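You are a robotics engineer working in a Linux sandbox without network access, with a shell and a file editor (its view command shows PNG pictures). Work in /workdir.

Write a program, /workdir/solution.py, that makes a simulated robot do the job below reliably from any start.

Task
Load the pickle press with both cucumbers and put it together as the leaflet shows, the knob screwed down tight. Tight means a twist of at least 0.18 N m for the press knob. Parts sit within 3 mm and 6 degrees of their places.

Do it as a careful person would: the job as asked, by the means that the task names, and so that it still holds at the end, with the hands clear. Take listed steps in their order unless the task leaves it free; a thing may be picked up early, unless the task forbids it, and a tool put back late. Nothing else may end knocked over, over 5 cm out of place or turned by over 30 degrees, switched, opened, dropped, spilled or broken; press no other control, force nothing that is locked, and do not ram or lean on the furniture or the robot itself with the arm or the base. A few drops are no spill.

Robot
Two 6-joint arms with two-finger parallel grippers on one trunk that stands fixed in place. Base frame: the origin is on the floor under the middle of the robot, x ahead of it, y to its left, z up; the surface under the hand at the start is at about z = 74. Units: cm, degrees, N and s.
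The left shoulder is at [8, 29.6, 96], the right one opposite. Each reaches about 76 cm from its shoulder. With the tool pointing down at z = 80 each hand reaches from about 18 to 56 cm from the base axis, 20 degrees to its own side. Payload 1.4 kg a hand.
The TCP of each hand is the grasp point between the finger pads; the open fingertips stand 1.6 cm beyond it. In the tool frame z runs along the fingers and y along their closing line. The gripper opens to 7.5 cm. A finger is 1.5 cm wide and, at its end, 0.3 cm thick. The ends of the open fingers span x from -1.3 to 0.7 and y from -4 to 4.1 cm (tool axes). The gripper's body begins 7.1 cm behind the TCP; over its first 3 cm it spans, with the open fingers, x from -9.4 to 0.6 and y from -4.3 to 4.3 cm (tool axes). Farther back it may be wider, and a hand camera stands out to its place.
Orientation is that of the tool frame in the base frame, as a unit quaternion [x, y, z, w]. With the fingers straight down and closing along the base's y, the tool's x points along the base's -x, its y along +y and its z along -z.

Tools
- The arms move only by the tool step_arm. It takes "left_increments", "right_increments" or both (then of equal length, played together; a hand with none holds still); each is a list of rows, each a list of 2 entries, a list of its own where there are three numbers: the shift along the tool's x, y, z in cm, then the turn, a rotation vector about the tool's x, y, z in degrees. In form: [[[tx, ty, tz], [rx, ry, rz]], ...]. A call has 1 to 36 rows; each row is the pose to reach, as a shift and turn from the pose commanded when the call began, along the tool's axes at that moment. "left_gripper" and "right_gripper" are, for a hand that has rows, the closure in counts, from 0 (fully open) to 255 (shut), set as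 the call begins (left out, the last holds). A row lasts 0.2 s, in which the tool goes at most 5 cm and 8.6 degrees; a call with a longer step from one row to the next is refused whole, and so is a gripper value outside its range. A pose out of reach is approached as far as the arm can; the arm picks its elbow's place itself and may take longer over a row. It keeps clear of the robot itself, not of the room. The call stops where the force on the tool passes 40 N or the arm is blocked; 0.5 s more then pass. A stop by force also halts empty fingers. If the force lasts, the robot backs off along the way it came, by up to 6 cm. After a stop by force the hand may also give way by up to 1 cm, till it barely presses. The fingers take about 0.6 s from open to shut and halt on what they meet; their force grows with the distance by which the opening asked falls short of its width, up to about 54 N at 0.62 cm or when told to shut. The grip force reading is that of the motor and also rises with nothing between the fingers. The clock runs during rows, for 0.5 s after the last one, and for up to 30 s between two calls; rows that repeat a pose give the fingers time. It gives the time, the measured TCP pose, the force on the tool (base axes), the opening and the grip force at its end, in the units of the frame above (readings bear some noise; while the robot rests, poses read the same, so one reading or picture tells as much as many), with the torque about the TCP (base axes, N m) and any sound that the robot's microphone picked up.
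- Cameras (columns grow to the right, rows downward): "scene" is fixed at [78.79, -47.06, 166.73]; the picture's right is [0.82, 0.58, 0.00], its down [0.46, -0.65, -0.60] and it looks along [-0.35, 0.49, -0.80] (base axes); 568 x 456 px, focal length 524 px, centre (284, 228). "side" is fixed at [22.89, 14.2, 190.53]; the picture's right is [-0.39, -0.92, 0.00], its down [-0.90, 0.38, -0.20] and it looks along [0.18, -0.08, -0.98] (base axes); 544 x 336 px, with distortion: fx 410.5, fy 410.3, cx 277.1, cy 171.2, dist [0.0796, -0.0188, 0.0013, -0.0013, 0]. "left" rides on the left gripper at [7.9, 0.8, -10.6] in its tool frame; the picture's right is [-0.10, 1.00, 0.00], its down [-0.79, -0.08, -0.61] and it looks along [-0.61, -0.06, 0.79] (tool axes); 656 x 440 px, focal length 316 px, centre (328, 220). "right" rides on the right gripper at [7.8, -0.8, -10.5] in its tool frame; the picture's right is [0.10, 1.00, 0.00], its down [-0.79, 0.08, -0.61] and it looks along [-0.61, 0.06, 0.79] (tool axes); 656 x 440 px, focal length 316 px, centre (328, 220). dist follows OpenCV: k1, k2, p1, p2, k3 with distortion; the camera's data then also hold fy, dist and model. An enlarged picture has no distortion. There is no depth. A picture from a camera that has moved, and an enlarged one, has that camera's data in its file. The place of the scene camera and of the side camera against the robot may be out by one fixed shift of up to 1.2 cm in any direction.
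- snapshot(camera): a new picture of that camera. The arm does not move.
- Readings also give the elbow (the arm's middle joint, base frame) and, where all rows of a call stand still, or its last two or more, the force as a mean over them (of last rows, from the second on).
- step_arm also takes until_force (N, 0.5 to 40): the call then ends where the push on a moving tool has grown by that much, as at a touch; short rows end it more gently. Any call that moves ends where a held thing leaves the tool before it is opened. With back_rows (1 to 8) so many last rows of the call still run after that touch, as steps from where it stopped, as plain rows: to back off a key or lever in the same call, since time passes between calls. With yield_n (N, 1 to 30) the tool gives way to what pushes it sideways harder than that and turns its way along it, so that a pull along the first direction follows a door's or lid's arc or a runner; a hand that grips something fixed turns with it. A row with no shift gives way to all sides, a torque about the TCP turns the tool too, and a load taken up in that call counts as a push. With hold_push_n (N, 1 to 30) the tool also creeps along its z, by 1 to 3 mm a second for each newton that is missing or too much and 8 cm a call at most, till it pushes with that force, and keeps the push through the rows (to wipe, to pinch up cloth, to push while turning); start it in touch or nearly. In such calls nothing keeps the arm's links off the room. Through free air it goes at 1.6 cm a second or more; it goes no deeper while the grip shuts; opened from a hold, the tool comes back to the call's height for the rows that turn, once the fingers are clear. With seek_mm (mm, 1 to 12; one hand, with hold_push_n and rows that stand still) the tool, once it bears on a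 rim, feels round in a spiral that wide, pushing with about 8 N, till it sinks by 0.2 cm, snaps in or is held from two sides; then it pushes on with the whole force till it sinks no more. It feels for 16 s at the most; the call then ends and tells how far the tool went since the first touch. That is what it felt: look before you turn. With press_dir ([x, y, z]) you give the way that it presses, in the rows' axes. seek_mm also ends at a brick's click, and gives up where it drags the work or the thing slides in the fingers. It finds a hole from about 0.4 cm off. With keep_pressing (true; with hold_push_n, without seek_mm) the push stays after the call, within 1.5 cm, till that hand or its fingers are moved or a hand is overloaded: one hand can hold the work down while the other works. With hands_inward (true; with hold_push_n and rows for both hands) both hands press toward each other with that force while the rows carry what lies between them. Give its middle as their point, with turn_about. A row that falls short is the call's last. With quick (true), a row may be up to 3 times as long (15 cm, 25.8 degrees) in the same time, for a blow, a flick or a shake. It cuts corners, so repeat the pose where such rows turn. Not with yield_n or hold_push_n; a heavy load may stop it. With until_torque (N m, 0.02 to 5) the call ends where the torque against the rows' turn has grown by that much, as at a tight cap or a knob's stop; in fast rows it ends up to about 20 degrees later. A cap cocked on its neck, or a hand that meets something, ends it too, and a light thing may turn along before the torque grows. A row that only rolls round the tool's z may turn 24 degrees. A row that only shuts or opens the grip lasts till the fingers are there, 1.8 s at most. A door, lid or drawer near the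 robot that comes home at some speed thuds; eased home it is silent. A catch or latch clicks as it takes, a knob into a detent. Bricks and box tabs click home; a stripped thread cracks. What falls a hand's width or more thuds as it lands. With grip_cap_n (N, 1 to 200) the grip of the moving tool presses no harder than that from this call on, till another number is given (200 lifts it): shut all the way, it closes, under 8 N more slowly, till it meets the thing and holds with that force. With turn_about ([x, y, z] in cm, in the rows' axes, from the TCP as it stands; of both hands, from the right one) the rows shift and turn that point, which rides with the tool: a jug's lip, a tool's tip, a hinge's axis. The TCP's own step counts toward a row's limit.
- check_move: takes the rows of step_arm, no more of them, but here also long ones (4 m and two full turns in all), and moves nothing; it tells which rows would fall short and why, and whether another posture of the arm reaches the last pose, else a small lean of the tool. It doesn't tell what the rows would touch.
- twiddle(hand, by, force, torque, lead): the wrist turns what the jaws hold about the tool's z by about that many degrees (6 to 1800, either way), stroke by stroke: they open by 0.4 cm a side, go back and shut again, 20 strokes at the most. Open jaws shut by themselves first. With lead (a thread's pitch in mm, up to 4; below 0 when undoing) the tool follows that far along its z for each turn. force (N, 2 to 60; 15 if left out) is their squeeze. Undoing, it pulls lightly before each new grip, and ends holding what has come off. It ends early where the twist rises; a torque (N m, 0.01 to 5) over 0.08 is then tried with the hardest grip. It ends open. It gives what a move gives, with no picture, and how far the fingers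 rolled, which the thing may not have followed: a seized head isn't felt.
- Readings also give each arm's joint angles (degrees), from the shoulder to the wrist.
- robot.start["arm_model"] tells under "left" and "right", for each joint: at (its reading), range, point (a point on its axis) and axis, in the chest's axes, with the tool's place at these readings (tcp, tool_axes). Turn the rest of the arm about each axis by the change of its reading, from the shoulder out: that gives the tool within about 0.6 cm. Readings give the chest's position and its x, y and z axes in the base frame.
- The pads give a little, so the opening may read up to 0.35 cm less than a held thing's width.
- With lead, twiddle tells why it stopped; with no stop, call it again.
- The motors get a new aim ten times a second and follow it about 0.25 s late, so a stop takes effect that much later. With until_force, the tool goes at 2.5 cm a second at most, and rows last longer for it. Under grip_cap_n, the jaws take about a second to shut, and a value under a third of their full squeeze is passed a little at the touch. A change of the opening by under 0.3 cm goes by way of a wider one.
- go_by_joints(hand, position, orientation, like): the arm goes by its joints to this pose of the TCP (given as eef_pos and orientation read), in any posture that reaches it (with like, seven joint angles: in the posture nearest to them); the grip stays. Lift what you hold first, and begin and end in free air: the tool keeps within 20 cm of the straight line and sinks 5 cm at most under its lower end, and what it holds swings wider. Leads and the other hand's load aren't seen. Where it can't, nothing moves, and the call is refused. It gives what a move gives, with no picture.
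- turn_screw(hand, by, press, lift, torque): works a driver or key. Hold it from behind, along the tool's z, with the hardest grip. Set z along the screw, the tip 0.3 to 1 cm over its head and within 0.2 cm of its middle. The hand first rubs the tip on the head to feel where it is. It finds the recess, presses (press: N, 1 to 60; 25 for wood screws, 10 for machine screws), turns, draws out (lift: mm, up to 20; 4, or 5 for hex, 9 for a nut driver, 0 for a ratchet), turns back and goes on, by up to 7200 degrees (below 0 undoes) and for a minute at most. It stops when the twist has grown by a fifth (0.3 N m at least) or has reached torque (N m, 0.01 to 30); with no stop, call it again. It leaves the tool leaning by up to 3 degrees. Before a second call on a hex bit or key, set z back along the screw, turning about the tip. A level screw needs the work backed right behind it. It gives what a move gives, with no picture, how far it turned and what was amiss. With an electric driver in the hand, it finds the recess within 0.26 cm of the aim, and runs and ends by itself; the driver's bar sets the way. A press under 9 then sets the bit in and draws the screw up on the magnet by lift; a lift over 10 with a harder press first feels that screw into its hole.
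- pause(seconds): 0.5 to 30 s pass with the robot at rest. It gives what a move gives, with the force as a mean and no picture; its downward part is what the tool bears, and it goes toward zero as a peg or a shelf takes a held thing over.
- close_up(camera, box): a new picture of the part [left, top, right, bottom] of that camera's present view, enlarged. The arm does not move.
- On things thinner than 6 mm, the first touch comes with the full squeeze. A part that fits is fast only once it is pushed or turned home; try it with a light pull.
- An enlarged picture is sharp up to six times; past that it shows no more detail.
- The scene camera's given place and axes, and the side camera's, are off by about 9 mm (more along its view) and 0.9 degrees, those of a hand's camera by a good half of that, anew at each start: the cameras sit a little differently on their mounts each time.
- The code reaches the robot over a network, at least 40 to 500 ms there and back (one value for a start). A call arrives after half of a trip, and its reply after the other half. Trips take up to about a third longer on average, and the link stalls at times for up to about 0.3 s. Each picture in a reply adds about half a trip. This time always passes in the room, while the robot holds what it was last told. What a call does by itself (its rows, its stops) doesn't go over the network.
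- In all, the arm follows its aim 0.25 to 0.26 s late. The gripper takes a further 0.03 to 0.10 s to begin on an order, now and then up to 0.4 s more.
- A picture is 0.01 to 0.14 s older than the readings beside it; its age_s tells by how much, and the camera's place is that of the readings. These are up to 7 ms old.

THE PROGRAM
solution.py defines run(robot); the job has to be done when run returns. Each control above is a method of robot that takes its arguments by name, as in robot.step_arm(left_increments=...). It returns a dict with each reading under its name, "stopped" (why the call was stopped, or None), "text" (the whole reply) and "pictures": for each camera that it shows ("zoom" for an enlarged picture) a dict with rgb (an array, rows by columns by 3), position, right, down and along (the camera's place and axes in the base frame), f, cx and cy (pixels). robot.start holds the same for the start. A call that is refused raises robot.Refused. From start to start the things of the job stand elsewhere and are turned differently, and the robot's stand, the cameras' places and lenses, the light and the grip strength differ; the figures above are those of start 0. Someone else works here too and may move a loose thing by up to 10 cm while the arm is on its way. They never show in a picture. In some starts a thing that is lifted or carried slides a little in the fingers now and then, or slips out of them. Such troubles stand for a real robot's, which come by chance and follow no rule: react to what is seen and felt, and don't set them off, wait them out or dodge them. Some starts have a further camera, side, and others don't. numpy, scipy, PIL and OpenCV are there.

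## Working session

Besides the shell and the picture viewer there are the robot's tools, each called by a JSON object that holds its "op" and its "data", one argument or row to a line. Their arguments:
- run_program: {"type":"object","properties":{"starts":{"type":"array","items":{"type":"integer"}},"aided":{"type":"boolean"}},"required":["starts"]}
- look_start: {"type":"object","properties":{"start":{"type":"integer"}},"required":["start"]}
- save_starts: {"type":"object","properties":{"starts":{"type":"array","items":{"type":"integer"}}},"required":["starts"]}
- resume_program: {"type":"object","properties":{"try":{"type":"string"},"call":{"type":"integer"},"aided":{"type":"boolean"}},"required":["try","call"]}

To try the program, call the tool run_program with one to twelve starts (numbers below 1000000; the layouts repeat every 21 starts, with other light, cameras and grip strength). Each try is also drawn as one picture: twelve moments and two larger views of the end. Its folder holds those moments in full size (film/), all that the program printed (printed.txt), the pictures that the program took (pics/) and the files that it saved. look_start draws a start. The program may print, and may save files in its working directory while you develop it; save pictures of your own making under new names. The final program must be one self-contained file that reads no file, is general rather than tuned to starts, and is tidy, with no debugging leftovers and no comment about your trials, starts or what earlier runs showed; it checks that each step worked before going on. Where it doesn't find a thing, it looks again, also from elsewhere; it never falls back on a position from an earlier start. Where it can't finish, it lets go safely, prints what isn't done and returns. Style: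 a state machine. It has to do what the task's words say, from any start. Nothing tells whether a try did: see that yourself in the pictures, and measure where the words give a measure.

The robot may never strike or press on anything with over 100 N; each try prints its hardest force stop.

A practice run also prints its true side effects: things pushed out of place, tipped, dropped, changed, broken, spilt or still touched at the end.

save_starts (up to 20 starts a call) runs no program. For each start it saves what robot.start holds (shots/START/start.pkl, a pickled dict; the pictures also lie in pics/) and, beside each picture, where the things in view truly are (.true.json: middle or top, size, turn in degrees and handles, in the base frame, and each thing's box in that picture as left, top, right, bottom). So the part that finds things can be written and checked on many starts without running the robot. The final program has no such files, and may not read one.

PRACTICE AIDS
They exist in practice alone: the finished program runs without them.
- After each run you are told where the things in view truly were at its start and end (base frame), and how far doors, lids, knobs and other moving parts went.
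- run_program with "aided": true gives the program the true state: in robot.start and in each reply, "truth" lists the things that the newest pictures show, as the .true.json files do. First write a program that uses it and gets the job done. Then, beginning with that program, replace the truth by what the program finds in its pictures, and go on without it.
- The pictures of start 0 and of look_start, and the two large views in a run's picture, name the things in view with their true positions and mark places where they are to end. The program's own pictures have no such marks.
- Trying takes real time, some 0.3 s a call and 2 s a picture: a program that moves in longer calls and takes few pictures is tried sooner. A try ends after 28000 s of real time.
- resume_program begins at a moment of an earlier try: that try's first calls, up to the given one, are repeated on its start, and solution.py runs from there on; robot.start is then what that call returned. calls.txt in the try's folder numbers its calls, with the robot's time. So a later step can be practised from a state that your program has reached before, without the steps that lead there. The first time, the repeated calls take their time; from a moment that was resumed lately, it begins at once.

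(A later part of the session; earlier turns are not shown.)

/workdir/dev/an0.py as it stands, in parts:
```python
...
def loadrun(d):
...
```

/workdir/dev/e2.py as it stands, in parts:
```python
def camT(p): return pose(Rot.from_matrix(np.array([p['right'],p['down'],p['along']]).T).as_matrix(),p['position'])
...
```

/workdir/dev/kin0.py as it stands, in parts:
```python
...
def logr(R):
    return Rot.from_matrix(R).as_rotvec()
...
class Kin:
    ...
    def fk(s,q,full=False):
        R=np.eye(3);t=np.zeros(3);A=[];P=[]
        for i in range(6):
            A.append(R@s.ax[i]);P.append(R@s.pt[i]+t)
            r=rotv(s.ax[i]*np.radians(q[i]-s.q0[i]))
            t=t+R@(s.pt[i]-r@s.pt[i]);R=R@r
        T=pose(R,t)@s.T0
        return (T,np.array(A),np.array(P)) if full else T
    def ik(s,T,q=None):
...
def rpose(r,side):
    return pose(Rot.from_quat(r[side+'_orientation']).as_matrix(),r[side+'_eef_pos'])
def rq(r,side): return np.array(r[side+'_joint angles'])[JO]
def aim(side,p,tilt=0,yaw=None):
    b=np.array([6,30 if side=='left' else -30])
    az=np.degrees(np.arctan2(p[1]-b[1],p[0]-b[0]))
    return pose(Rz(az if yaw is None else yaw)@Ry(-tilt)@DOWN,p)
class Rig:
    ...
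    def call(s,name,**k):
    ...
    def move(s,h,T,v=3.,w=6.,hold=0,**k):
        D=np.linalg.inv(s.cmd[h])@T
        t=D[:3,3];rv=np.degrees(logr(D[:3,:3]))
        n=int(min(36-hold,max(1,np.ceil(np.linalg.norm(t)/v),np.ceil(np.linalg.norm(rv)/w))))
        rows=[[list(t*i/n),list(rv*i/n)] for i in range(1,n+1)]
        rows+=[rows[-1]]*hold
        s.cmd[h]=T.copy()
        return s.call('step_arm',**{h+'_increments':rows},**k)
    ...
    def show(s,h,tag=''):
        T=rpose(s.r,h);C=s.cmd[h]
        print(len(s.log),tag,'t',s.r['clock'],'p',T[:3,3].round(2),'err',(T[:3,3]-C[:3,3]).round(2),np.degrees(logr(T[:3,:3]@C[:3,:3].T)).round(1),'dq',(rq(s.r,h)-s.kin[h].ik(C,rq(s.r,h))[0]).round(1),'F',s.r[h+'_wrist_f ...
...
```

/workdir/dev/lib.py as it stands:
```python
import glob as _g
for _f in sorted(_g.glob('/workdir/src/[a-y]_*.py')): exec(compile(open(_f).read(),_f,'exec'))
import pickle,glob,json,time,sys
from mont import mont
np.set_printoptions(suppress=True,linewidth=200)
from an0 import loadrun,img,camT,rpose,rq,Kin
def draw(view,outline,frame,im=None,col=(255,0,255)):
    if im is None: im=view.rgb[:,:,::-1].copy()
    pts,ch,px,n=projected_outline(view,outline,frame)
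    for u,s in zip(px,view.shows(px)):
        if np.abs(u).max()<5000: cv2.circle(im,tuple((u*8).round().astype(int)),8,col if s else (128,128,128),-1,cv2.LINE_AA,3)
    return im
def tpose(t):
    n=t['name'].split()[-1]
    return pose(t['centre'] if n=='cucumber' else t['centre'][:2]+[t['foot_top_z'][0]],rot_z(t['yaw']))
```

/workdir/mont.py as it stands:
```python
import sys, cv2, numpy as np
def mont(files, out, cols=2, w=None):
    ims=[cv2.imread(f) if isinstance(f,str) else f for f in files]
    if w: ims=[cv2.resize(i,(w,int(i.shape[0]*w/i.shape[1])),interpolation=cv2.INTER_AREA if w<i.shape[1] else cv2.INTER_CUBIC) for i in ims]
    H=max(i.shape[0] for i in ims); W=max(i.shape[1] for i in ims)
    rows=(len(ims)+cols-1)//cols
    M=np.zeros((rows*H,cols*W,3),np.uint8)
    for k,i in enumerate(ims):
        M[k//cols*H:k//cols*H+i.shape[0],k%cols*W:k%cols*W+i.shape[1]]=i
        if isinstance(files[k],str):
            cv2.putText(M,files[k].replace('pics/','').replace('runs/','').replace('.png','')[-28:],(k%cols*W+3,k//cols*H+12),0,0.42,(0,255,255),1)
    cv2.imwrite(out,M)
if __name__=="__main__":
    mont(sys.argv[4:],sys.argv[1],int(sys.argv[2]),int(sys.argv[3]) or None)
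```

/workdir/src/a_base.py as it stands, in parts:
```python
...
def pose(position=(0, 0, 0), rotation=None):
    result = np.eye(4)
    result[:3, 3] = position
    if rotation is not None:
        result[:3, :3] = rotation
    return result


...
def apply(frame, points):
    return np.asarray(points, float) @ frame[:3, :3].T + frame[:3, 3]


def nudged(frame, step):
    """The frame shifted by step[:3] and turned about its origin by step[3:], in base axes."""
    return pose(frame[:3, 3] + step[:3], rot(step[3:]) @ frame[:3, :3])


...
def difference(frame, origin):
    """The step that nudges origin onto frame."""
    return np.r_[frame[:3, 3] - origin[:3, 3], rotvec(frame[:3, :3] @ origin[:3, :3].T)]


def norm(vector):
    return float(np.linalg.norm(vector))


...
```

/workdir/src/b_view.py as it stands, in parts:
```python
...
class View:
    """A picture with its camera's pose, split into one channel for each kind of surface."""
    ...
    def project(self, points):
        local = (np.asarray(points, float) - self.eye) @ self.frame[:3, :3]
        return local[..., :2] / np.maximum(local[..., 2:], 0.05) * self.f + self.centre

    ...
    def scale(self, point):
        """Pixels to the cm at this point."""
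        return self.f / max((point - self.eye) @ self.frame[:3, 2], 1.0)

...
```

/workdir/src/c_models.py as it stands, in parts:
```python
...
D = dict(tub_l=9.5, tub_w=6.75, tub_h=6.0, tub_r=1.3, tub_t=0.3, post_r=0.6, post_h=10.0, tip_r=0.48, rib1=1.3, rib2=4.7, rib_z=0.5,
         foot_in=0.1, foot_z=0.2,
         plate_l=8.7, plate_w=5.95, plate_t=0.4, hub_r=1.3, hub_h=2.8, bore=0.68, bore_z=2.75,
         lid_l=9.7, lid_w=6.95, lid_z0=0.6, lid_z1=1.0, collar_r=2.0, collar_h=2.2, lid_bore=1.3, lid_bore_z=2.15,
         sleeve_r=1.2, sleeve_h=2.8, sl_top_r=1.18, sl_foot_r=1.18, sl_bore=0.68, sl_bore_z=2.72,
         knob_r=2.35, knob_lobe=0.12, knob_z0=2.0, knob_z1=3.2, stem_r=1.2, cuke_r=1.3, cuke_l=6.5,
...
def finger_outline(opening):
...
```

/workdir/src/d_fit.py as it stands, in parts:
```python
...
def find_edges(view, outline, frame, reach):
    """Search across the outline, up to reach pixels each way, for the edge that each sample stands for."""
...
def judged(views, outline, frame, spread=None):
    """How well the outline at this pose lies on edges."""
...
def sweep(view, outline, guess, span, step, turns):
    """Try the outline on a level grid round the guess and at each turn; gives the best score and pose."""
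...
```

View /workdir/tmp/a.png

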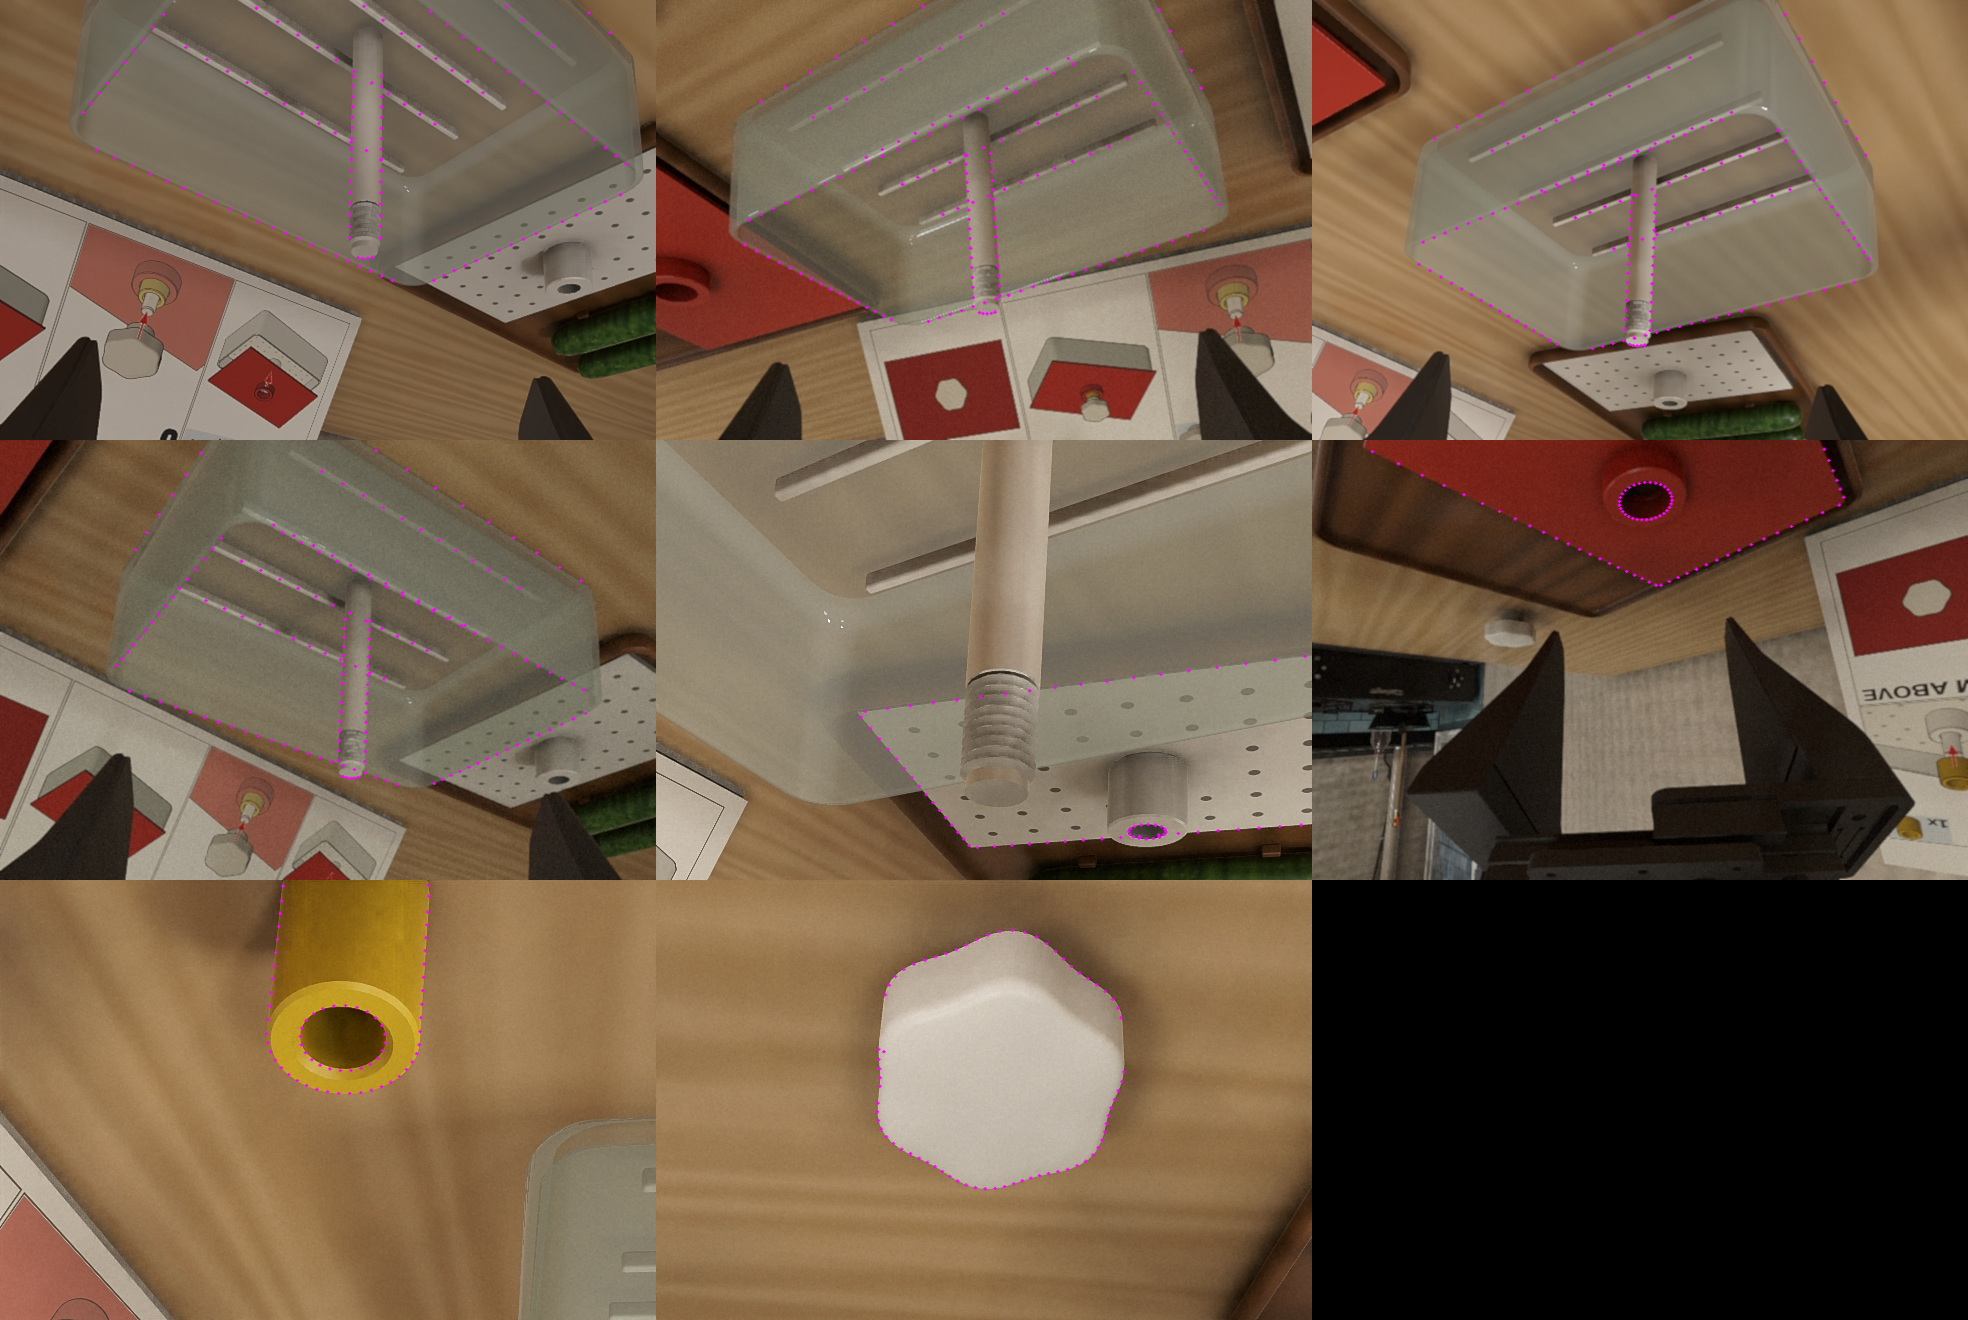

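```bash
cd /workdir; cat > dev/setd.py <<'E'
import re,sys
s=open('/workdir/src/c_models.py').read()
for a in sys.argv[1:]:
    k,v=a.split('=');s,n=re.subn(r'\b'+k+r'=[-0-9.]+',a,s);assert n==1,a
open('/workdir/src/c_models.py','w').write(s)
E
./py dev/setd.py tub_h=5.9 tub_t=0.24 post_r=0.585 rib1=1.4 rib2=5.0 rib_z=0.77 foot_in=0.14 foot_z=0.19 tub_w=6.735 tub_l=9.49 bore=0.645 bore_z=2.8 lid_z0=0.63 lid_z1=0.81 lid_bore=1.275 sl_top_r=1.2 sl_foot_r=1.2 sl_bore=0.672 sl_bore_z=2.73 sleeve_h=2.73 knob_lobe=0.117
./py dev/fit1.py
cat > dev/fit3.py <<'E'
from fit2 import *
items=[]
for d in (0,1,3,7,12,16):
    log,P=loadrun(f'runs/004_start{d}')
    for h in('left','right'):
        Q=[p for p in P if p['cam']==h][:6];s=1 if h=='left' else -1
        M=inv(rpose(Q[4]['read'],h))@camT(Q[4]);M[:3,3]=[8,.77*s,-10.62];g=None
        for p in Q:
            if p['read'][h+'_gripper_width']<1: continue
            p['rgb']=img(p)
            if g is None:g=View(p,camT(p)).gain
            w=p['read'][h+'_gripper_width'];w=3.735 if w<7 else 7.5
            items.append(dict(view=View(p,M,g),w=w,key=(d,h)))
keys=[k for k in D if k[0]=='f' and k[1].isdigit()]
cams=sorted({o['key'] for o in items});T={c:np.eye(4) for c in cams}
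for c in cams:
    o=[o for o in items if o['key']==c][0];out=lambda e:finger_outline(7.5)
    T[c]=sweep(o['view'],out,np.eye(4),1.2,.15,[0])[1]
D0=dict(D)
for reach in (.5,.4,.3,.3,.2,.2,.15,.1,.1,.06,.06):
    C=[]
    for o in items:
        v=o['view'];out=lambda e:finger_outline(o['w']);px=max(2.5,reach*v.scale(np.zeros(3)))
        pts,tg,n,w,_=find_edges(v,out,T[o['key']],px);idx=np.linalg.norm(pts[:,None]-out(0)[None,:,:3],axis=2).argmin(1)
        C.append((idx,tg,n,px*.5))
    def res(x):
        for k,a in zip(keys,x):D[k]=a
        R={w:finger_outline(w)[:,:3] for w in(3.735,7.5)};X=x[len(keys):].reshape(-1,6)
        for c,a in zip(cams,X):T[c]=nudged(np.eye(4),a)
        r=[((o['view'].project(apply(T[o['key']],R[o['w']][idx]))-tg)*n).sum(1)/px for o,(idx,tg,n,px) in zip(items,C)]
        r=np.concatenate(r);r=r/(1+r*r)**.4
        return np.r_[r,.5*(X/[.3,.3,.3,.5,.5,.5]).ravel(),(x[:len(keys)]-[D0[k] for k in keys])/2]
    x=np.r_[[D[k] for k in keys],np.concatenate([difference(T[c],np.eye(4)) for c in cams])]
    x=least_squares(res,x,max_nfev=8).x;res(x)
print(' '.join(f'{k}={D[k]:.3f}' for k in keys))
for c in cams:print(c,difference(T[c],np.eye(4)).round(2),[round(judged([o['view']],lambda e:finger_outline(o['w']),T[c]).match,2).item() for o in items if o['key']==c])
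pickle.dump(T,open('tmp/mount.pkl','wb'))
mont([draw(o['view'],lambda e:finger_outline(o['w']),T[o['key']]) for o in (items[4],items[7])],'tmp/a.png',2)
E
time ./py dev/fit3.py
```

```text
tub [0.29 0.55 0.84 0.93] 79
plate [0.44 0.93 1.   1.  ] 74
lid [0.18 0.68 0.97 1.  ] 67
sleeve [0.24 0.9  0.94 0.99] 64
knob [0.57 0.8  1.   1.  ] 64
cucumber [0.4  0.76 0.93 1.  ] 102
f0x=0.651 f0y=-0.023 f0z=1.336 f1x=0.790 f1y=0.224 f1z=1.247 f2x=0.768 f2y=0.725 f2z=-1.440 f3x=0.810 f3y=2.294 f3z=-5.280 f4x=0.506 f4y=2.494 f4z=-6.448 f5x=-0.713 f5y=-0.046 f5z=0.968 f6x=-5.315 f6y=0.183 f6z=-4.544
(0, 'left') [ 0.17  0.2  -0.02 -0.36 -0.27  0.17] [0.82, 0.85, 0.92, 0.97]
(0, 'right') [-0.89 -0.05  1.1   0.42 -0.02  0.3 ] [0.74, 0.66, 0.87, 0.92]
(1, 'left') [-0.15  0.41 -0.2   0.24  0.16 -0.14] [0.85, 0.82, 0.76, 0.82]
(1, 'right') [ 0.31 -0.47 -0.55  0.49 -0.06  0.3 ] [0.93, 1.0, 0.91, 1.0]
(3, 'left') [ 0.36  0.41 -0.55  0.16 -0.03 -0.29] [0.92, 0.98, 0.82, 0.85]
(3, 'right') [-0.12  0.13  0.26  0.18  0.36 -0.37] [0.88, 0.91, 0.83, 0.93]
(7, 'left') [-0.04  0.1   0.15 -0.1  -0.02  0.39] [0.78, 0.93, 0.87, 0.94]
(7, 'right') [ 0.18 -0.05  0.05 -0.15  0.26  0.09] [0.88, 1.0, 0.93, 0.99]
(12, 'left') [ 0.22 -0.16 -0.35  0.03 -0.21 -0.02] [0.93, 1.0, 0.87, 0.95]
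(12, 'right') [-0.51  0.46 -0.05  0.   -0.73 -0.21] [0.86, 1.0, 0.91, 1.0]
(16, 'left') [ 0.26  0.06 -0.02 -0.01  0.13 -0.06] [0.92, 0.97, 0.88, 0.95]
(16, 'right') [ 0.39 -0.5   0.09  0.34  0.41  0.07] [0.88, 1.0, 0.72, 0.79]
real	0m26.866s
user	0m35.634s
sys	0m0.937s
```

View /workdir/tmp/a.png

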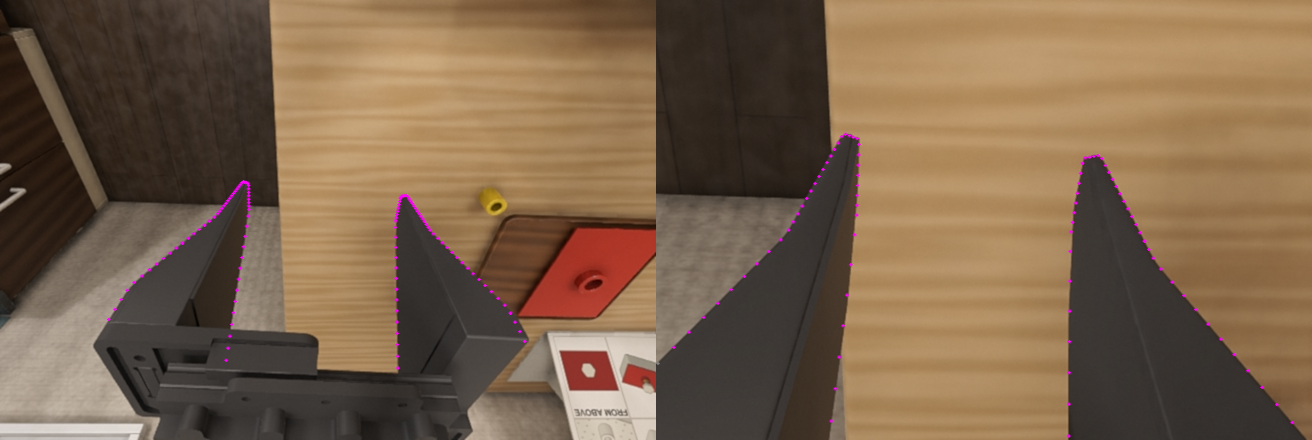

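```bash
cd /workdir; ./py dev/setd.py f0x=0.651 f0y=-0.023 f0z=1.336 f1x=0.790 f1y=0.224 f1z=1.247 f2x=0.768 f2y=0.725 f2z=-1.440 f3x=0.810 f3y=2.294 f3z=-5.280 f4x=0.506 f4y=2.494 f4z=-6.448 f5x=-0.713 f5y=-0.046 f5z=0.968 f6x=-5.315 f6y=0.183 f6z=-4.544
cat > dev/fit4.py <<'E'
from fit2 import *
obs=pickle.load(open('tmp/obs.pkl','rb'));MT=pickle.load(open('tmp/mount.pkl','rb'))
sets=[]
for d in (0,1,3,7,12,16):
    st=pickle.load(open(f'runs/004_start{d}/start.pkl','rb'));log,P=loadrun(f'runs/004_start{d}')
    for h in('left','right'):
        kin=Kin(st,h);s=1 if h=='left' else -1
        play=np.zeros(6);q0=rq(st,h);PL={}
        for e in log:
            if 'left_eef_pos' in e: q=rq(e,h);play=np.clip(play+(q-q0)/.3,-1,1);q0=q
            PL[e['n']]=play
        Q=[p for p in P if p['cam']==h]
        Ms=[inv(rpose(p['read'],h))@camT(p) for p in Q];M=pose(np.median([m[:3,3] for m in Ms],0),Rotation.from_matrix([m[:3,:3] for m in Ms]).mean().as_matrix())
        if d<2:print(M[:3].round(4).tolist(),np.std([difference(kin.fk(rq(p['read'],h)),rpose(p['read'],h)) for p in Q],0).round(2))
        rows=[]
        for o in obs:
            if o['run']!=d or o['p']['cam']!=h or o['name'] not in('tub','plate','lid','sleeve','knob') or o['match']<(.78 if o['name']=='tub' else .9) or o['inview']<.7:continue
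            C=camT(o['p']);W=C@inv(M);q=rq(o['p']['read'],h)
            X=W@inv(MT[d,h])@inv(W)@o['T']
            e=difference(o['true'],X)
            sg=np.array([.07,.07,.07,.25,.25,.4])*max(1,norm(X[:3,3]-C[:3,3])/22)
            if o['name'] in('sleeve','knob'):
                if o['scale']<30: continue
                sg[3:]=1e4;sg[:3]*=2;e[3:]=0
            F,A,Pt=kin.fk(q,True);x=X[:3,3]
            tw=lambda a,p:np.r_[np.radians(np.cross(a,x-p)),a]
            J=np.array([tw(a,p) for a,p in zip(A,Pt)]).T
            com=apply(F,[-4,0,-13]);masses=[(1.2,com,6),(.8,Pt[3],3),(.8,(Pt[2]+Pt[3])/2,3),(1.4,(Pt[1]+Pt[2])/2,2)]
            tau=np.array([sum(m*np.cross(c-Pt[i],[0,0,-.098])@A[i] for m,c,k in masses if i<k) for i in range(6)])
            sh=lambda R:np.vstack([R,np.zeros((3,3))])
            B=dict(off=J,grav=J*tau,gsign=J*np.tanh(tau/.05),play=J*PL[o['p']['n']],scale=J*np.radians(q-[0,40,80,45,90,0]),
                   toolr=np.array([tw(a,F[:3,3]) for a in F[:3,:3].T]).T,toolt=sh(F[:3,:3]),baser=np.array([tw(a,Pt[0]) for a in np.eye(3)[:2]]).T,baset=sh(np.eye(3)))
            rows.append((e,sg,B,o['name']))
        sets.append((d,h,rows))
def test(pri,show=False):
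    out=[];XS=[]
    for d,h,rows in sets:
        A=np.vstack([np.hstack([B[k] for k in pri])/sg[:,None] for e,sg,B,_ in rows]);b=np.concatenate([e/sg for e,sg,B,_ in rows])
        s=np.concatenate([np.ones(rows[0][2][k].shape[1])*v for k,v in pri.items()]);w=np.ones(len(b))
        for _ in range(5):
            x=np.linalg.solve(A.T@(A*w[:,None])+np.diag(1/s**2),A.T@(b*w));r=b-A@x;w=1/(1+(r/2.5)**2)
        out.append(r.reshape(-1,6)[[n in('tub','plate','lid') for *_,n in rows]]*[.07,.07,.07,.25,.25,.4]);XS.append(x)
        if show:print(d,h[0],len(rows),x.round(1))
    print(list(pri),(1.48*np.median(np.abs(np.vstack(out)),0)).round(3))
    if show:print('mean',np.mean(XS,0).round(2),'\nstd',np.std(XS,0).round(2))
test(dict(off=1e-4));test(dict(off=2));test(dict(off=2,toolr=3));test(dict(off=2,toolr=3,grav=.3));test(dict(off=2,toolr=3,grav=.3,play=.2))
test(dict(off=2,grav=.3,play=.2))
for k,v in dict(scale=1,toolt=.3,baser=1,baset=.5,gsign=.3).items():test(dict(off=2,toolr=3,grav=.3,play=.2,**{k:v}))
test(dict(off=2,toolr=3,grav=.3,play=.2,toolt=.3,baser=1,baset=.5),True)
E
./py dev/fit4.py
```

```text
[[-0.0969, -0.7872, -0.6091, 7.9196], [0.9953, -0.0765, -0.0595, 0.7577], [0.0002, -0.612, 0.7909, -10.627]] [0.02 0.02 0.02 0.04 0.04 0.05]
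[[0.0981, -0.787, -0.6091, 7.8483], [0.9952, 0.0777, 0.0599, -0.8486], [0.0002, -0.612, 0.7908, -10.4582]] [0.02 0.02 0.02 0.05 0.05 0.05]
[[-0.0977, -0.7873, -0.6087, 7.9844], [0.9952, -0.0762, -0.0613, 0.7564], [0.0019, -0.6118, 0.791, -10.6456]] [0.02 0.02 0.02 0.04 0.07 0.05]
[[0.0972, -0.7876, -0.6084, 8.0274], [0.9953, 0.078, 0.0581, -0.7193], [0.0018, -0.6112, 0.7915, -10.6179]] [0.03 0.03 0.03 0.06 0.07 0.07]
['off'] [0.474 0.379 0.348 0.876 1.359 0.951]
['off'] [0.087 0.109 0.1   0.17  0.26  0.238]
['off', 'toolr'] [0.082 0.103 0.092 0.185 0.233 0.237]
['off', 'toolr', 'grav'] [0.055 0.079 0.063 0.166 0.194 0.24 ]
['off', 'toolr', 'grav', 'play'] [0.053 0.066 0.044 0.155 0.168 0.223]
['off', 'grav', 'play'] [0.057 0.071 0.047 0.153 0.194 0.225]
['off', 'toolr', 'grav', 'play', 'scale'] [0.051 0.049 0.045 0.156 0.179 0.268]
['off', 'toolr', 'grav', 'play', 'toolt'] [0.05  0.056 0.051 0.148 0.15  0.223]
['off', 'toolr', 'grav', 'play', 'baser'] [0.054 0.061 0.044 0.154 0.168 0.228]
['off', 'toolr', 'grav', 'play', 'baset'] [0.041 0.051 0.039 0.156 0.131 0.244]
['off', 'toolr', 'grav', 'play', 'gsign'] [0.053 0.066 0.044 0.154 0.174 0.223]
0 l 9 [ 0.2  1.  -1.2  3.4  0.2  0.3  0.4  0.4 -0.7  0.   0.1 -0.2  0.6  0.   0.  -0.2  0.1 -0.1 -0.2  0.  -0.   0.1 -0.   0.2  0.3 -1.5  0.7  0.2 -0.9]
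0 r 17 [ 0.   1.3 -0.3 -1.2 -0.5  0.9  0.5  0.1  1.2  0.   0.   0.2  0.2 -0.   0.  -0.1 -0.   0.1  0.1 -0.   0.   0.1  0.1 -0.1  0.4 -1.2  0.2 -0.3  0.4]
1 l 9 [-0.2  0.2 -0.4 -0.2 -1.6  1.4  0.1  0.1 -1.9  0.   0.   0.   0.1  0.   0.   0.  -0.   0.  -0.  -0.2 -0.   0.1 -0.2 -0.1  0.3 -0.5  0.2  0.7 -0.2]
1 r 16 [-0.9  0.5 -0.6 -2.  -3.2 -0.1  0.4  0.2 -0.8  0.   0.   0.1  0.2 -0.   0.  -0.1 -0.   0.  -0.  -0.  -0.   0.1  0.1 -0.1  0.  -0.6 -0.6 -0.4 -0.1]
3 l 7 [ 0.5  0.  -0.  -1.4  1.9 -1.2 -0.1  0.2  2.2  0.   0.   0.1  0.1  0.   0.   0.  -0.1 -0.  -0.  -0.1  0.   0.1  0.1 -0.  -0.2 -0.8 -0.1 -0.3 -0.2]
3 r 20 [-0.6  0.7 -0.7  2.7 -1.2  1.6 -0.2  0.4  2.7  0.   0.  -0.   0.4 -0.   0.  -0.1 -0.   0.  -0.1 -0.   0.  -0.1  0.1 -0.1 -0.2 -1.   0.7 -0.3 -1. ]
7 l 11 [ 0.3 -0.1 -0.2 -1.3  0.3  0.2 -0.1  0.1 -0.5  0.   0.1  0.1  0.1  0.  -0.  -0.1 -0.1  0.  -0.  -0.1 -0.   0.   0.   0.2  0.1 -0.7 -0.3  0.1 -0.1]
7 r 18 [ 0.5  1.4 -1.6 -0.1  1.4  1.5  0.2  0.1  1.9  0.  -0.   0.2  0.2 -0.  -0.  -0.1 -0.1 -0.  -0.  -0.2 -0.  -0.1  0.2  0.3  0.2 -0.7  0.2 -0.6  0.3]
12 l 9 [ 0.2 -0.2 -0.3 -3.   0.5  0.3 -0.   0.3 -0.   0.   0.1  0.   0.1 -0.  -0.  -0.1  0.   0.1 -0.  -0.1  0.   0.  -0.1  0.2 -0.  -0.9 -1.2  0.1 -0.3]
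12 r 20 [ 0.3  0.3 -1.1 -0.5  0.2  0.3  0.2  0.4  0.3  0.   0.   0.1  0.2  0.   0.  -0.1 -0.  -0.  -0.1 -0.  -0.  -0.   0.   0.2  0.7 -1.  -0.2 -0.4 -0.6]
16 l 9 [-0.1  0.4  0.1  2.3 -1.4 -0.  -0.   0.1  0.   0.   0.   0.1  0.  -0.   0.  -0.1 -0.1 -0.   0.  -0.1 -0.1 -0.1  0.  -0.   0.1 -0.5  1.4  0.4 -0.1]
16 r 15 [-0.1  1.3  0.5 -2.3 -1.   0.6  0.4  0.4 -0.   0.   0.   0.   0.1 -0.   0.  -0.   0.   0.1 -0.  -0.  -0.   0.1  0.2  0.   0.5 -1.2 -0.2 -0.6  0.3]
['off', 'toolr', 'grav', 'play', 'toolt', 'baser', 'baset'] [0.036 0.043 0.034 0.105 0.128 0.207]
mean [ 0.02  0.56 -0.5  -0.3  -0.36  0.48  0.15  0.23  0.37  0.    0.03  0.06  0.19 -0.    0.   -0.08 -0.02  0.   -0.04 -0.07 -0.01  0.02  0.04  0.05  0.2  -0.88  0.06 -0.12 -0.21] 
std [0.4  0.56 0.57 1.97 1.36 0.77 0.23 0.14 1.3  0.   0.02 0.11 0.15 0.01 0.   0.07 0.05 0.04 0.06 0.06 0.02 0.07 0.1  0.14 0.27 0.3  0.64 0.39 0.43]
```

```bash
cd /workdir; cat > tmp/t.py <<'E'
from lib import *
for d in (0,1,3,7,12,16):
    st=pickle.load(open(f'runs/004_start{d}/start.pkl','rb'));log,P=loadrun(f'runs/004_start{d}')
    for h in('left','right'):
        kin=Kin(st,h);S=[];TA=[];DQ=[];q0=rq(st,h)
        for e in log:
            if e['name']!='step_arm' or h+'_increments' not in e['args']:continue
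            q=rq(e,h);qc=kin.ik(e['cmd'][h],q)[0];F,A,Pt=kin.fk(q,True)
            S.append(qc-q);TA.append(-(np.cross(A,F[:3,3]-Pt)@e[h+'_wrist_force']/100+A@e[h+'_torque']));DQ.append(q-q0);q0=q
        S,TA,DQ=map(np.array,(S,TA,DQ))
        fit=[np.polyfit(np.radians(S[:,i]),TA[:,i],1) for i in range(6)]
        print(d,h[0],'kp',np.round([f[0] for f in fit]),'t0',np.round([f[1] for f in fit],2),'res',np.round([np.std(np.polyval(f,np.radians(S[:,i]))-TA[:,i]) for i,f in enumerate(fit)],2))
        print('    up',np.round([np.median(S[DQ[:,i]>2,i]) for i in range(6)],2),'dn',np.round([np.median(S[DQ[:,i]<-2,i]) for i in range(6)],2),'sd',np.round([np.std(S[DQ[:,i]>2,i]) for i in range(6)],2))
E
./py tmp/t.py
```

```text
0 l kp [ 5.  3. -3.  4. -1.  4.] t0 [ 0.09 -0.    0.24  0.25 -0.04  0.04] res [0.25 0.46 0.97 0.77 0.1  0.07]
    up [  0.12  -4.26   9.85 -10.16   0.05  -0.03] dn [-1.46 -2.3  14.19 -9.44 -0.73 -1.  ] sd [0.32 2.26 4.51 2.07 0.76 0.4 ]
0 r kp [ 26. -27.  80. -47.   2.   9.] t0 [-0.09 -0.36 -0.37 -0.54  0.01 -0.01] res [0.27 0.54 0.94 1.14 0.12 0.1 ]
    up [0.36 1.11 0.61 0.63 0.65 0.7 ] dn [-0.19 -1.03 -0.88 -0.82 -0.54 -0.57] sd [0.17 0.26 0.55 0.29 0.14 0.09]
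1 l kp [  4. -19.  61. -48.   4.   8.] t0 [ 0.01 -0.08  0.06 -0.16  0.01  0.02] res [0.24 0.34 0.78 0.89 0.1  0.06]
    up [0.11 1.29 0.6  0.85 0.77 0.67] dn [ 0.24 -1.45 -1.2  -0.88 -0.79 -0.71] sd [0.19 0.64 0.55 0.67 0.1  0.13]
1 r kp [ 33.  -9.  59. -31.   2.   6.] t0 [ 0.01 -0.15 -0.17 -0.34  0.    0.  ] res [0.21 0.45 0.62 0.76 0.11 0.07]
    up [0.18 1.17 0.65 0.51 0.7  0.69] dn [-0.33 -0.97 -0.71 -0.52 -0.58 -0.59] sd [0.1  0.46 0.69 0.47 0.13 0.13]
3 l kp [ 1. -2.  4. -5. -0.  0.] t0 [ 0.06 -0.3  -0.58 -0.67 -0.03 -0.01] res [0.25 0.64 1.27 1.11 0.1  0.09]
    up [0.35 0.91 0.87 0.35 0.44 0.55] dn [ 0.14 -1.59 -0.53 -0.64 -0.43 -0.39] sd [3.29 0.21 8.83 4.42 1.83 1.99]
3 r kp [ 26. -14.  55. -49.   4.   7.] t0 [ 0.01 -0.16 -0.2  -0.29 -0.01  0.01] res [0.24 0.49 0.94 0.89 0.12 0.06]
    up [0.26 1.28 0.61 0.44 0.73 0.58] dn [-0.26 -1.02 -0.38 -0.47 -0.73 -0.69] sd [0.2  0.46 0.52 0.71 0.13 0.06]
7 l kp [ 38. -16.  56. -25.   5.   9.] t0 [-0.09 -0.26  0.04 -0.42  0.01  0.02] res [0.31 0.59 0.94 0.96 0.13 0.06]
    up [0.41 1.29 0.32 0.96 0.53 0.72] dn [-0.1  -0.7  -1.39 -0.37 -0.57 -0.69] sd [0.21 0.31 0.81 0.48 0.12 0.03]
7 r kp [ 63. -24.  67. -62.  -2.   8.] t0 [-0.11 -0.23  0.13 -0.23  0.02 -0.02] res [0.26 0.47 0.71 0.83 0.13 0.08]
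    up [0.16 1.53 0.54 0.77 0.72 0.69] dn [ 0.02 -1.18 -1.29 -0.74 -0.71 -0.6 ] sd [0.18 0.5  0.73 0.43 0.07 0.11]
12 l kp [ 1. -2. -1.  1.  0.  5.] t0 [-0.   -0.21 -0.29 -0.27 -0.    0.03] res [0.19 0.46 1.12 0.88 0.1  0.07]
    up [ 0.91 -1.45  5.9  -5.86  0.35  0.12] dn [-1.29 -0.99  6.54 -6.41 -1.22 -0.92] sd [0.81 1.78 2.8  1.97 0.53 0.21]
12 r kp [ 54. -16.  57. -34.  -2.   7.] t0 [-0.1  -0.3  -0.17 -0.24  0.02 -0.01] res [0.35 0.67 0.69 0.84 0.14 0.08]
    up [0.26 0.95 0.39 0.6  0.81 0.76] dn [-0.12 -1.24 -0.8  -0.77 -0.77 -0.8 ] sd [0.15 0.33 1.08 0.28 0.15 0.11]
16 l kp [ 52. -26. 102. -44.  -1.  10.] t0 [-0.04 -0.1  -0.07 -0.46 -0.02  0.02] res [0.33 0.46 0.8  1.05 0.12 0.08]
    up [0.24 1.46 0.56 0.55 0.58 0.38] dn [ 0.12 -1.38 -1.01 -0.6  -0.58 -0.49] sd [0.16 0.39 0.57 0.2  0.02 0.17]
16 r kp [ 28. -26.  87. -46.  -2.   6.] t0 [-0.   -0.2  -0.01 -0.41  0.02  0.02] res [0.31 0.58 0.68 0.99 0.11 0.08]
    up [0.25 1.03 0.75 0.61 0.65 0.54] dn [-0.08 -0.88 -1.07 -0.8  -0.53 -0.68] sd [0.1  0.41 0.16 0.26 0.08 0.16]
```

```bash
cd /workdir; cat > tmp/t.py <<'E'
from lib import *
for d in (0,3,12):
    st=pickle.load(open(f'runs/004_start{d}/start.pkl','rb'));log,P=loadrun(f'runs/004_start{d}')
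    h='left';kin=Kin(st,h);k=0;prev=''
    for e in log:
        if e['name']!='step_arm' or h+'_increments' not in e['args']:continue
        q=rq(e,h);qc=kin.ik(e['cmd'][h],q)[0]
        extra=[l for l in e['text'].split('\n') if not l.startswith(('left_','right_','clock','chest','truth','left joints'))]
        s=f"{d} {e['n']} {q} {(qc-q).round(1)} {difference(rpose(e,h),e['cmd'][h]).round(1)} {e['stopped']} {extra}"
        if np.abs(qc-q).max()>3 or extra:
            if k==0:print(prev)
            print(s[:500]);k+=1
            if k>2:break
        prev=s
print(e.keys())
log,P=loadrun('runs/003_start0');st=pickle.load(open(f'runs/004_start0/start.pkl','rb'));kin=Kin(st,h)
S=[];W=[]
for e in log[28:100]:
    if e['name']=='step_arm':
        q=rq(e,h);S.append(np.r_[np.radians(kin.ik(e['cmd'][h],q)[0]-q),1]);W.append(e[h+'_wrist_force']+e[h+'_torque'])
S=np.array(S);W=np.array(W);F,A,Pt=kin.fk(q,True);J=np.c_[np.cross(A,F[:3,3]-Pt)/100,A]
print(J.round(2));tau=-W@J.T
print(np.linalg.lstsq(S,tau,rcond=None)[0].T.round(1))
E
./py tmp/t.py
```

```text
0 13 [18.  -8.1 80.6 84.7 89.8 -0.8] [ 0.2 -1.  -0.3 -0.9 -0.6 -0.8] [-0.1  0.3 -0.6  0.8  1.9  1.2] None []
0 15 [ 20.3 -43.  136.   55.3  89.9  -0.5] [ 0.6 -7.2 10.5 -6.5  0.1  0.5] [ 0.8 -0.1  3.3  1.3  3.   0.2] None ["left hand out of reach, approached as far as the arm can: row 6 (row 6: the arm would meet the robot's body; short by 0.4 cm and 0.0 degrees)"]
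0 18 [20.4 14.6 94.9 61.7 89.6 -0.5] [ 0.5 -2.8  9.4 -7.9  0.4  0.5] [ 1.2 -0.2  2.6  0.1  1.2  0. ] None []
0 20 [ 21.4  21.8  91.8  60.3  84.9 -32.9] [ 0.9 -2.1  9.3 -9.5 -0.4 -0.4] [0.9 0.4 2.8 1.2 2.  1.4] None []
3 50 [-7.8 41.3 59.7 67.7 90.5  0.4] [ 0.2  1.2 -0.7  0.8 -0.5 -0.4] [ 0.   0.3  0.6  0.6 -1.1  0.8] None []
3 51 [35.1 41.3 66.6 34.7 88.9  4.3] [  7.8  15.9 -24.1   0.6   1.1  -4.3] [-1.1 10.5  0.3  1.9  8.2 10.2] None ['left hand out of reach, approached as far as the arm can: row 14 (row 14: the arm would meet the other arm; short by 1.5 cm and 2.0 degrees)']
3 53 [35.1 41.4 66.4 34.7 89.1  4.3] [  7.8  15.8 -23.9   0.6   0.9  -4.3] [-1.  10.5  0.3  1.9  8.  10.4] None []
3 54 [-53.8  -3.3  96.2  87.1  93.7  -4. ] [  8.8   9.    2.4 -11.4  -3.7   4. ] [-6.8 -0.3  5.2  2.3  2.8  4.8] None ['left hand out of reach, approached as far as the arm can: row 22 (row 22: joint 4 at its end (1 is at the shoulder); short by 2.0 cm and 3.0 degrees)']
12 13 [18.  -8.7 80.8 84.8 89.2 -0.8] [ 0.2 -0.3 -0.6 -1.   0.1 -0.8] [-0.4  0.2 -0.5  0.3  1.9  0.9] None []
12 15 [ 16.1 -40.6 138.   49.8  89.6  -0.3] [-0.9 -4.8  7.3 -4.7  0.4  0.3] [ 0.5 -0.5  2.2  0.4  2.2 -1.3] None ["left hand out of reach, approached as far as the arm can: row 7 (row 7: the arm would meet the robot's body; short by 2.4 cm and 1.0 degrees)"]
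12 18 [15.9 17.1 93.5 60.2 90.4  0. ] [-0.7 -1.7  6.4 -5.4 -0.4  0. ] [ 0.6 -0.5  1.8  0.5  0.5 -0.6] None []
12 20 [ 16.7  24.2  90.1  59.3  85.4 -32.7] [-0.2 -1.1  6.1 -7.  -0.9 -0.6] [0.1 0.1 2.  1.4 1.7 0.5] None []
dict_keys(['stopped', 'text', 'clock', 'left_eef_pos', 'left_orientation', 'left_wrist_force', 'left_mean force', 'left_torque', 'left_gripper_width', 'left_grip_force', 'left_joint angles', 'left_elbow', 'right_eef_pos', 'right_orientation', 'right_wrist_force', 'right_mean force', 'right_torque', 'right_gripper_width', 'right_grip_force', 'right_joint angles', 'right_elbow', "left joints allow a turn about the tool's z of", 'chest position', 'chest axes', 'truth', 'cams', 'name', 'args', 'wall', 'cmd', 'n'])
[[ 0.11 -0.45  0.    0.    0.   -1.  ]
 [-0.14 -0.03 -0.44 -0.24  0.97  0.  ]
 [-0.32 -0.08 -0.26 -0.24  0.97 -0.  ]
 [-0.24 -0.06 -0.02 -0.24  0.97 -0.  ]
 [-0.04  0.16 -0.    0.94  0.23  0.27]
 [ 0.   -0.04  0.   -0.27  0.    0.96]]
[[ -41.3    8.4   10.5    3.5 -212.4   98.     1.7]
 [  -6.8   -0.4   44.9    0.6  -68.1   29.6    1.2]
 [   9.9  -32.2   67.5    2.3  -21.2   10.9    1.4]
 [  11.9  -30.3   41.8    3.9   21.6   -5.9    0.6]
 [  11.    -3.    -4.    -1.1   64.5  -29.4   -0.5]
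 [  -2.1   -0.6    2.7    0.3  -14.1   11.9    0.1]]
```

```bash
cd /workdir; cat > dev/e3.py <<'E'
def run(robot):
    g=Rig(robot);h='left';kin=g.kin[h]
    T=aim(h,[48,30,90],15);g.move(h,T,hold=3)
    q=kin.ik(T)[0]
    def fine():
        q=rq(g.r,h);F,A,P=kin.fk(q,True);J=np.radians(np.cross(A,F[:3,3]-P)).T
        return rpose(g.r,h)[:3,3],J
    for j,b,st in[(0,.3,.04),(1,1.1,.06),(2,.7,.06),(3,.6,.06),(4,.5,.08)]:
        for sg in(1,-1):
            q[j]+=sg*2.5;g.move(h,kin.fk(q),hold=2);p0,J=fine();out=[];s0=q[j]-rq(g.r,h)[j]
            for k in range(16):
                q[j]+=sg*st;g.move(h,kin.fk(q),hold=2);p=fine()[0]
                out.append((p-p0)@J[:,j]/(J[:,j]@J[:,j])*sg);p0=p
            print(j,sg,round(s0,2),round(q[j]-rq(g.r,h)[j],2),np.round(np.array(out)*100).astype(int))
    W=rpose(g.r,h)
    r=g.call('go_by_joints',hand=h,position=g.r[h+'_eef_pos'],orientation=g.r[h+'_orientation']);g.cmd[h]=W;g.show(h)
    r=g.call('check_move',left_increments=[[[0,0,-10],[0,0,0]],[[-30,0,0],[0,0,0]]]);print({k:v for k,v in r.items() if k!='truth'})
    r=g.call('check_move',left_increments=[[[0,0,-1],[0,0,0]]]);print({k:v for k,v in r.items() if k!='truth'})
    q=kin.ik(W)[0];rng=np.random.default_rng(0);B=np.array([.5,1.6,1,.9,.7,.7])
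    for k in range(8):
        q1=q+rng.normal(size=6)*1.5;C=np.linalg.inv(g.cmd[h]);rows=[]
        for a in ([1.6,1.6,-1.5,-1.5,1.35,1.35,-1.2,-1.2,1.1,1.1,-1,-1,.9,.9,-.8,-.8,.7,.7,-.6,-.6,0,0] if k%2 else [(-1)**i*(2.6-.1*i) for i in range(22)]+[0,0]):
            Dl=C@kin.fk(q1+a*B*[1,1,-1,1,1,1]);rows.append([list(Dl[:3,3]),list(np.degrees(logr(Dl[:3,:3])))])
        g.cmd[h]=kin.fk(q1);g.call('step_arm',left_increments=rows);g.show(h)
E
cat dev/kin0.py dev/e3.py > solution.py
```

```text
(no output)
```

{"op": "run_program", "data": {
  "starts": [0]
}}

```text
start 0: the program crashed; ended at 220 s after 178 calls; force stops 0; side effects: none; picture: runs/005_start0/film.png
truly, at the start (base frame, cm): pickle tub middle [38.6, 17.5, 79.0], turned -178.0 degrees; cucumber middle [53.3, 56.6, 75.7], turned -7.0 degrees; cucumber middle [51.4, 51.1, 75.7], turned -7.0 degrees; press plate middle [50.8, 41.1, 75.8], turned -7.0 degrees; press sleeve middle [40.8, -20.5, 75.4], turned -26.0 degrees; press lid middle [54.5, -0.1, 75.5], turned 0.0 degrees; press knob middle [58.2, -26.1, 75.6], turned 114.0 degrees; cucumber tray middle [51.5, 47.0, 74.6], turned -97.0 degrees
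truly, at the end (base frame, cm): pickle tub middle [38.6, 17.5, 79.0], turned -178.0 degrees; cucumber middle [53.3, 56.6, 75.7], turned -7.0 degrees; cucumber middle [51.4, 51.1, 75.7], turned -7.0 degrees; press plate middle [50.8, 41.1, 75.8], turned -7.0 degrees; press sleeve middle [40.8, -20.5, 75.4], turned -26.0 degrees; press lid middle [54.5, -0.1, 75.5], turned 0.0 degrees; press knob middle [58.2, -26.1, 75.6], turned 114.0 degrees; cucumber tray middle [51.5, 47.0, 74.6], turned -97.0 degrees; pickle press leaflet middle [79.5, 22.6, 87.3], turned -89.0 degrees; oak tray middle [54.5, -4.7, 74.6], turned -90.0 degrees
 0.16 0.3 [ 0 -1  0  3  1  5  1  1  1 12  1 11  1  1  1 12]
0 -1 -0.2 -0.54 [0 0 1 0 1 3 0 1 3 5 1 0 5 0 4 1]
1 1 1.01 1.37 [ 1  0  1  1  2 34  1  0  1  1  2  0  1 16  1  1]
1 -1 -1.03 -1.29 [ 3  0  1  2  3  2  4  0  2  2  3  1 49  0  0  3]
2 1 0.89 0.35 [ 1  2 29 19 24  1 27  1  7 18 -1  8 -1 -1  0  0]
2 -1 -0.75 -0.41 [ 2  3  4  4  7  2  4  3 47  3 47  5  1  2 -1  2]
3 1 0.51 0.77 [ 0 -2 -2  2  0  0 16  0  0  0 47 -2  0 -2  0  0]
3 -1 -0.53 -0.99 [ 9  0  0  2  0  0 10 16  0  2 24  0  2  0  2  2]
4 1 0.5 0.78 [ 4  0  7  0 35  0 17  0 -3 17  0 11 -3 14  0  0]
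4 -1 -0.52 -0.5 [ 3  0  0 14 17  0  0  0  0 28  0  3  0  0 38  7]
172  t 204.1 p [47.65 30.09 89.56] err [-0.01 -0.01 -0.03] [0.1 0.1 0. ] dq [ 0.   0.1 -0.1  0.1  0.   0.1] F [-0.4, 0.1, 0.6] [0.0, 0.01, 0.0] w 7.5 None
{'stopped': None, 'text': 'left hand would fall short: row 2 (row 2: joint 4 at its end (1 is at the shoulder); short by 23.5 cm and 0.0 degrees; no clear posture reaches the last pose from here)', 'left hand would fall short': 'row 2 (row 2: joint 4 at its end (1 is at the shoulder); short by 23.5 cm and 0.0 degrees; no clear posture reaches the last pose from here)', 'pictures': {}}
{'stopped': None, 'text': 'every row is in reach', 'every row is in reach': '', 'pictures': {}}
175  t 209.7 p [46.97 29.67 89.04] err [-0.15 -0.02 -0.25] [-0.   0.3 -0.3] dq [ 0.1  0.   0.4 -0.2  0.  -0.1] F [1.7, 0.1, 0.7] [0.01, 0.02, 0.01] w 7.5 None
176  t 214.8 p [48.72 28.36 89.05] err [-0.09 -0.   -0.09] [0.1 0.2 0.1] dq [ 0.1  0.1 -0.1  0.2  0.   0. ] F [-2.1, -0.6, -0.5] [0.02, -0.07, 0.0] w 7.5 None
177  t 220.2 p [48.93 32.55 90.48] err [-0.09  0.03 -0.27] [0.1 0.3 0.1] dq [-0.   0.2  0.2 -0.2  0.   0.1] F [-1.3, 0.2, -0.7] [0.01, -0.03, 0.0] w 7.5 None
Traceback (most recent call last):
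  File "solution.py", line 100, in run
    g.cmd[h]=kin.fk(q1);g.call('step_arm',left_increments=rows);g.show(h)
                        ~~~~~~^^^^^^^^^^^^^^^^^^^^^^^^^^^^^^^^^
  File "solution.py", line 54, in call
    r=getattr(s.robot,name)(**k)
Refused: row 1 steps farther than a row can; nothing moved
```

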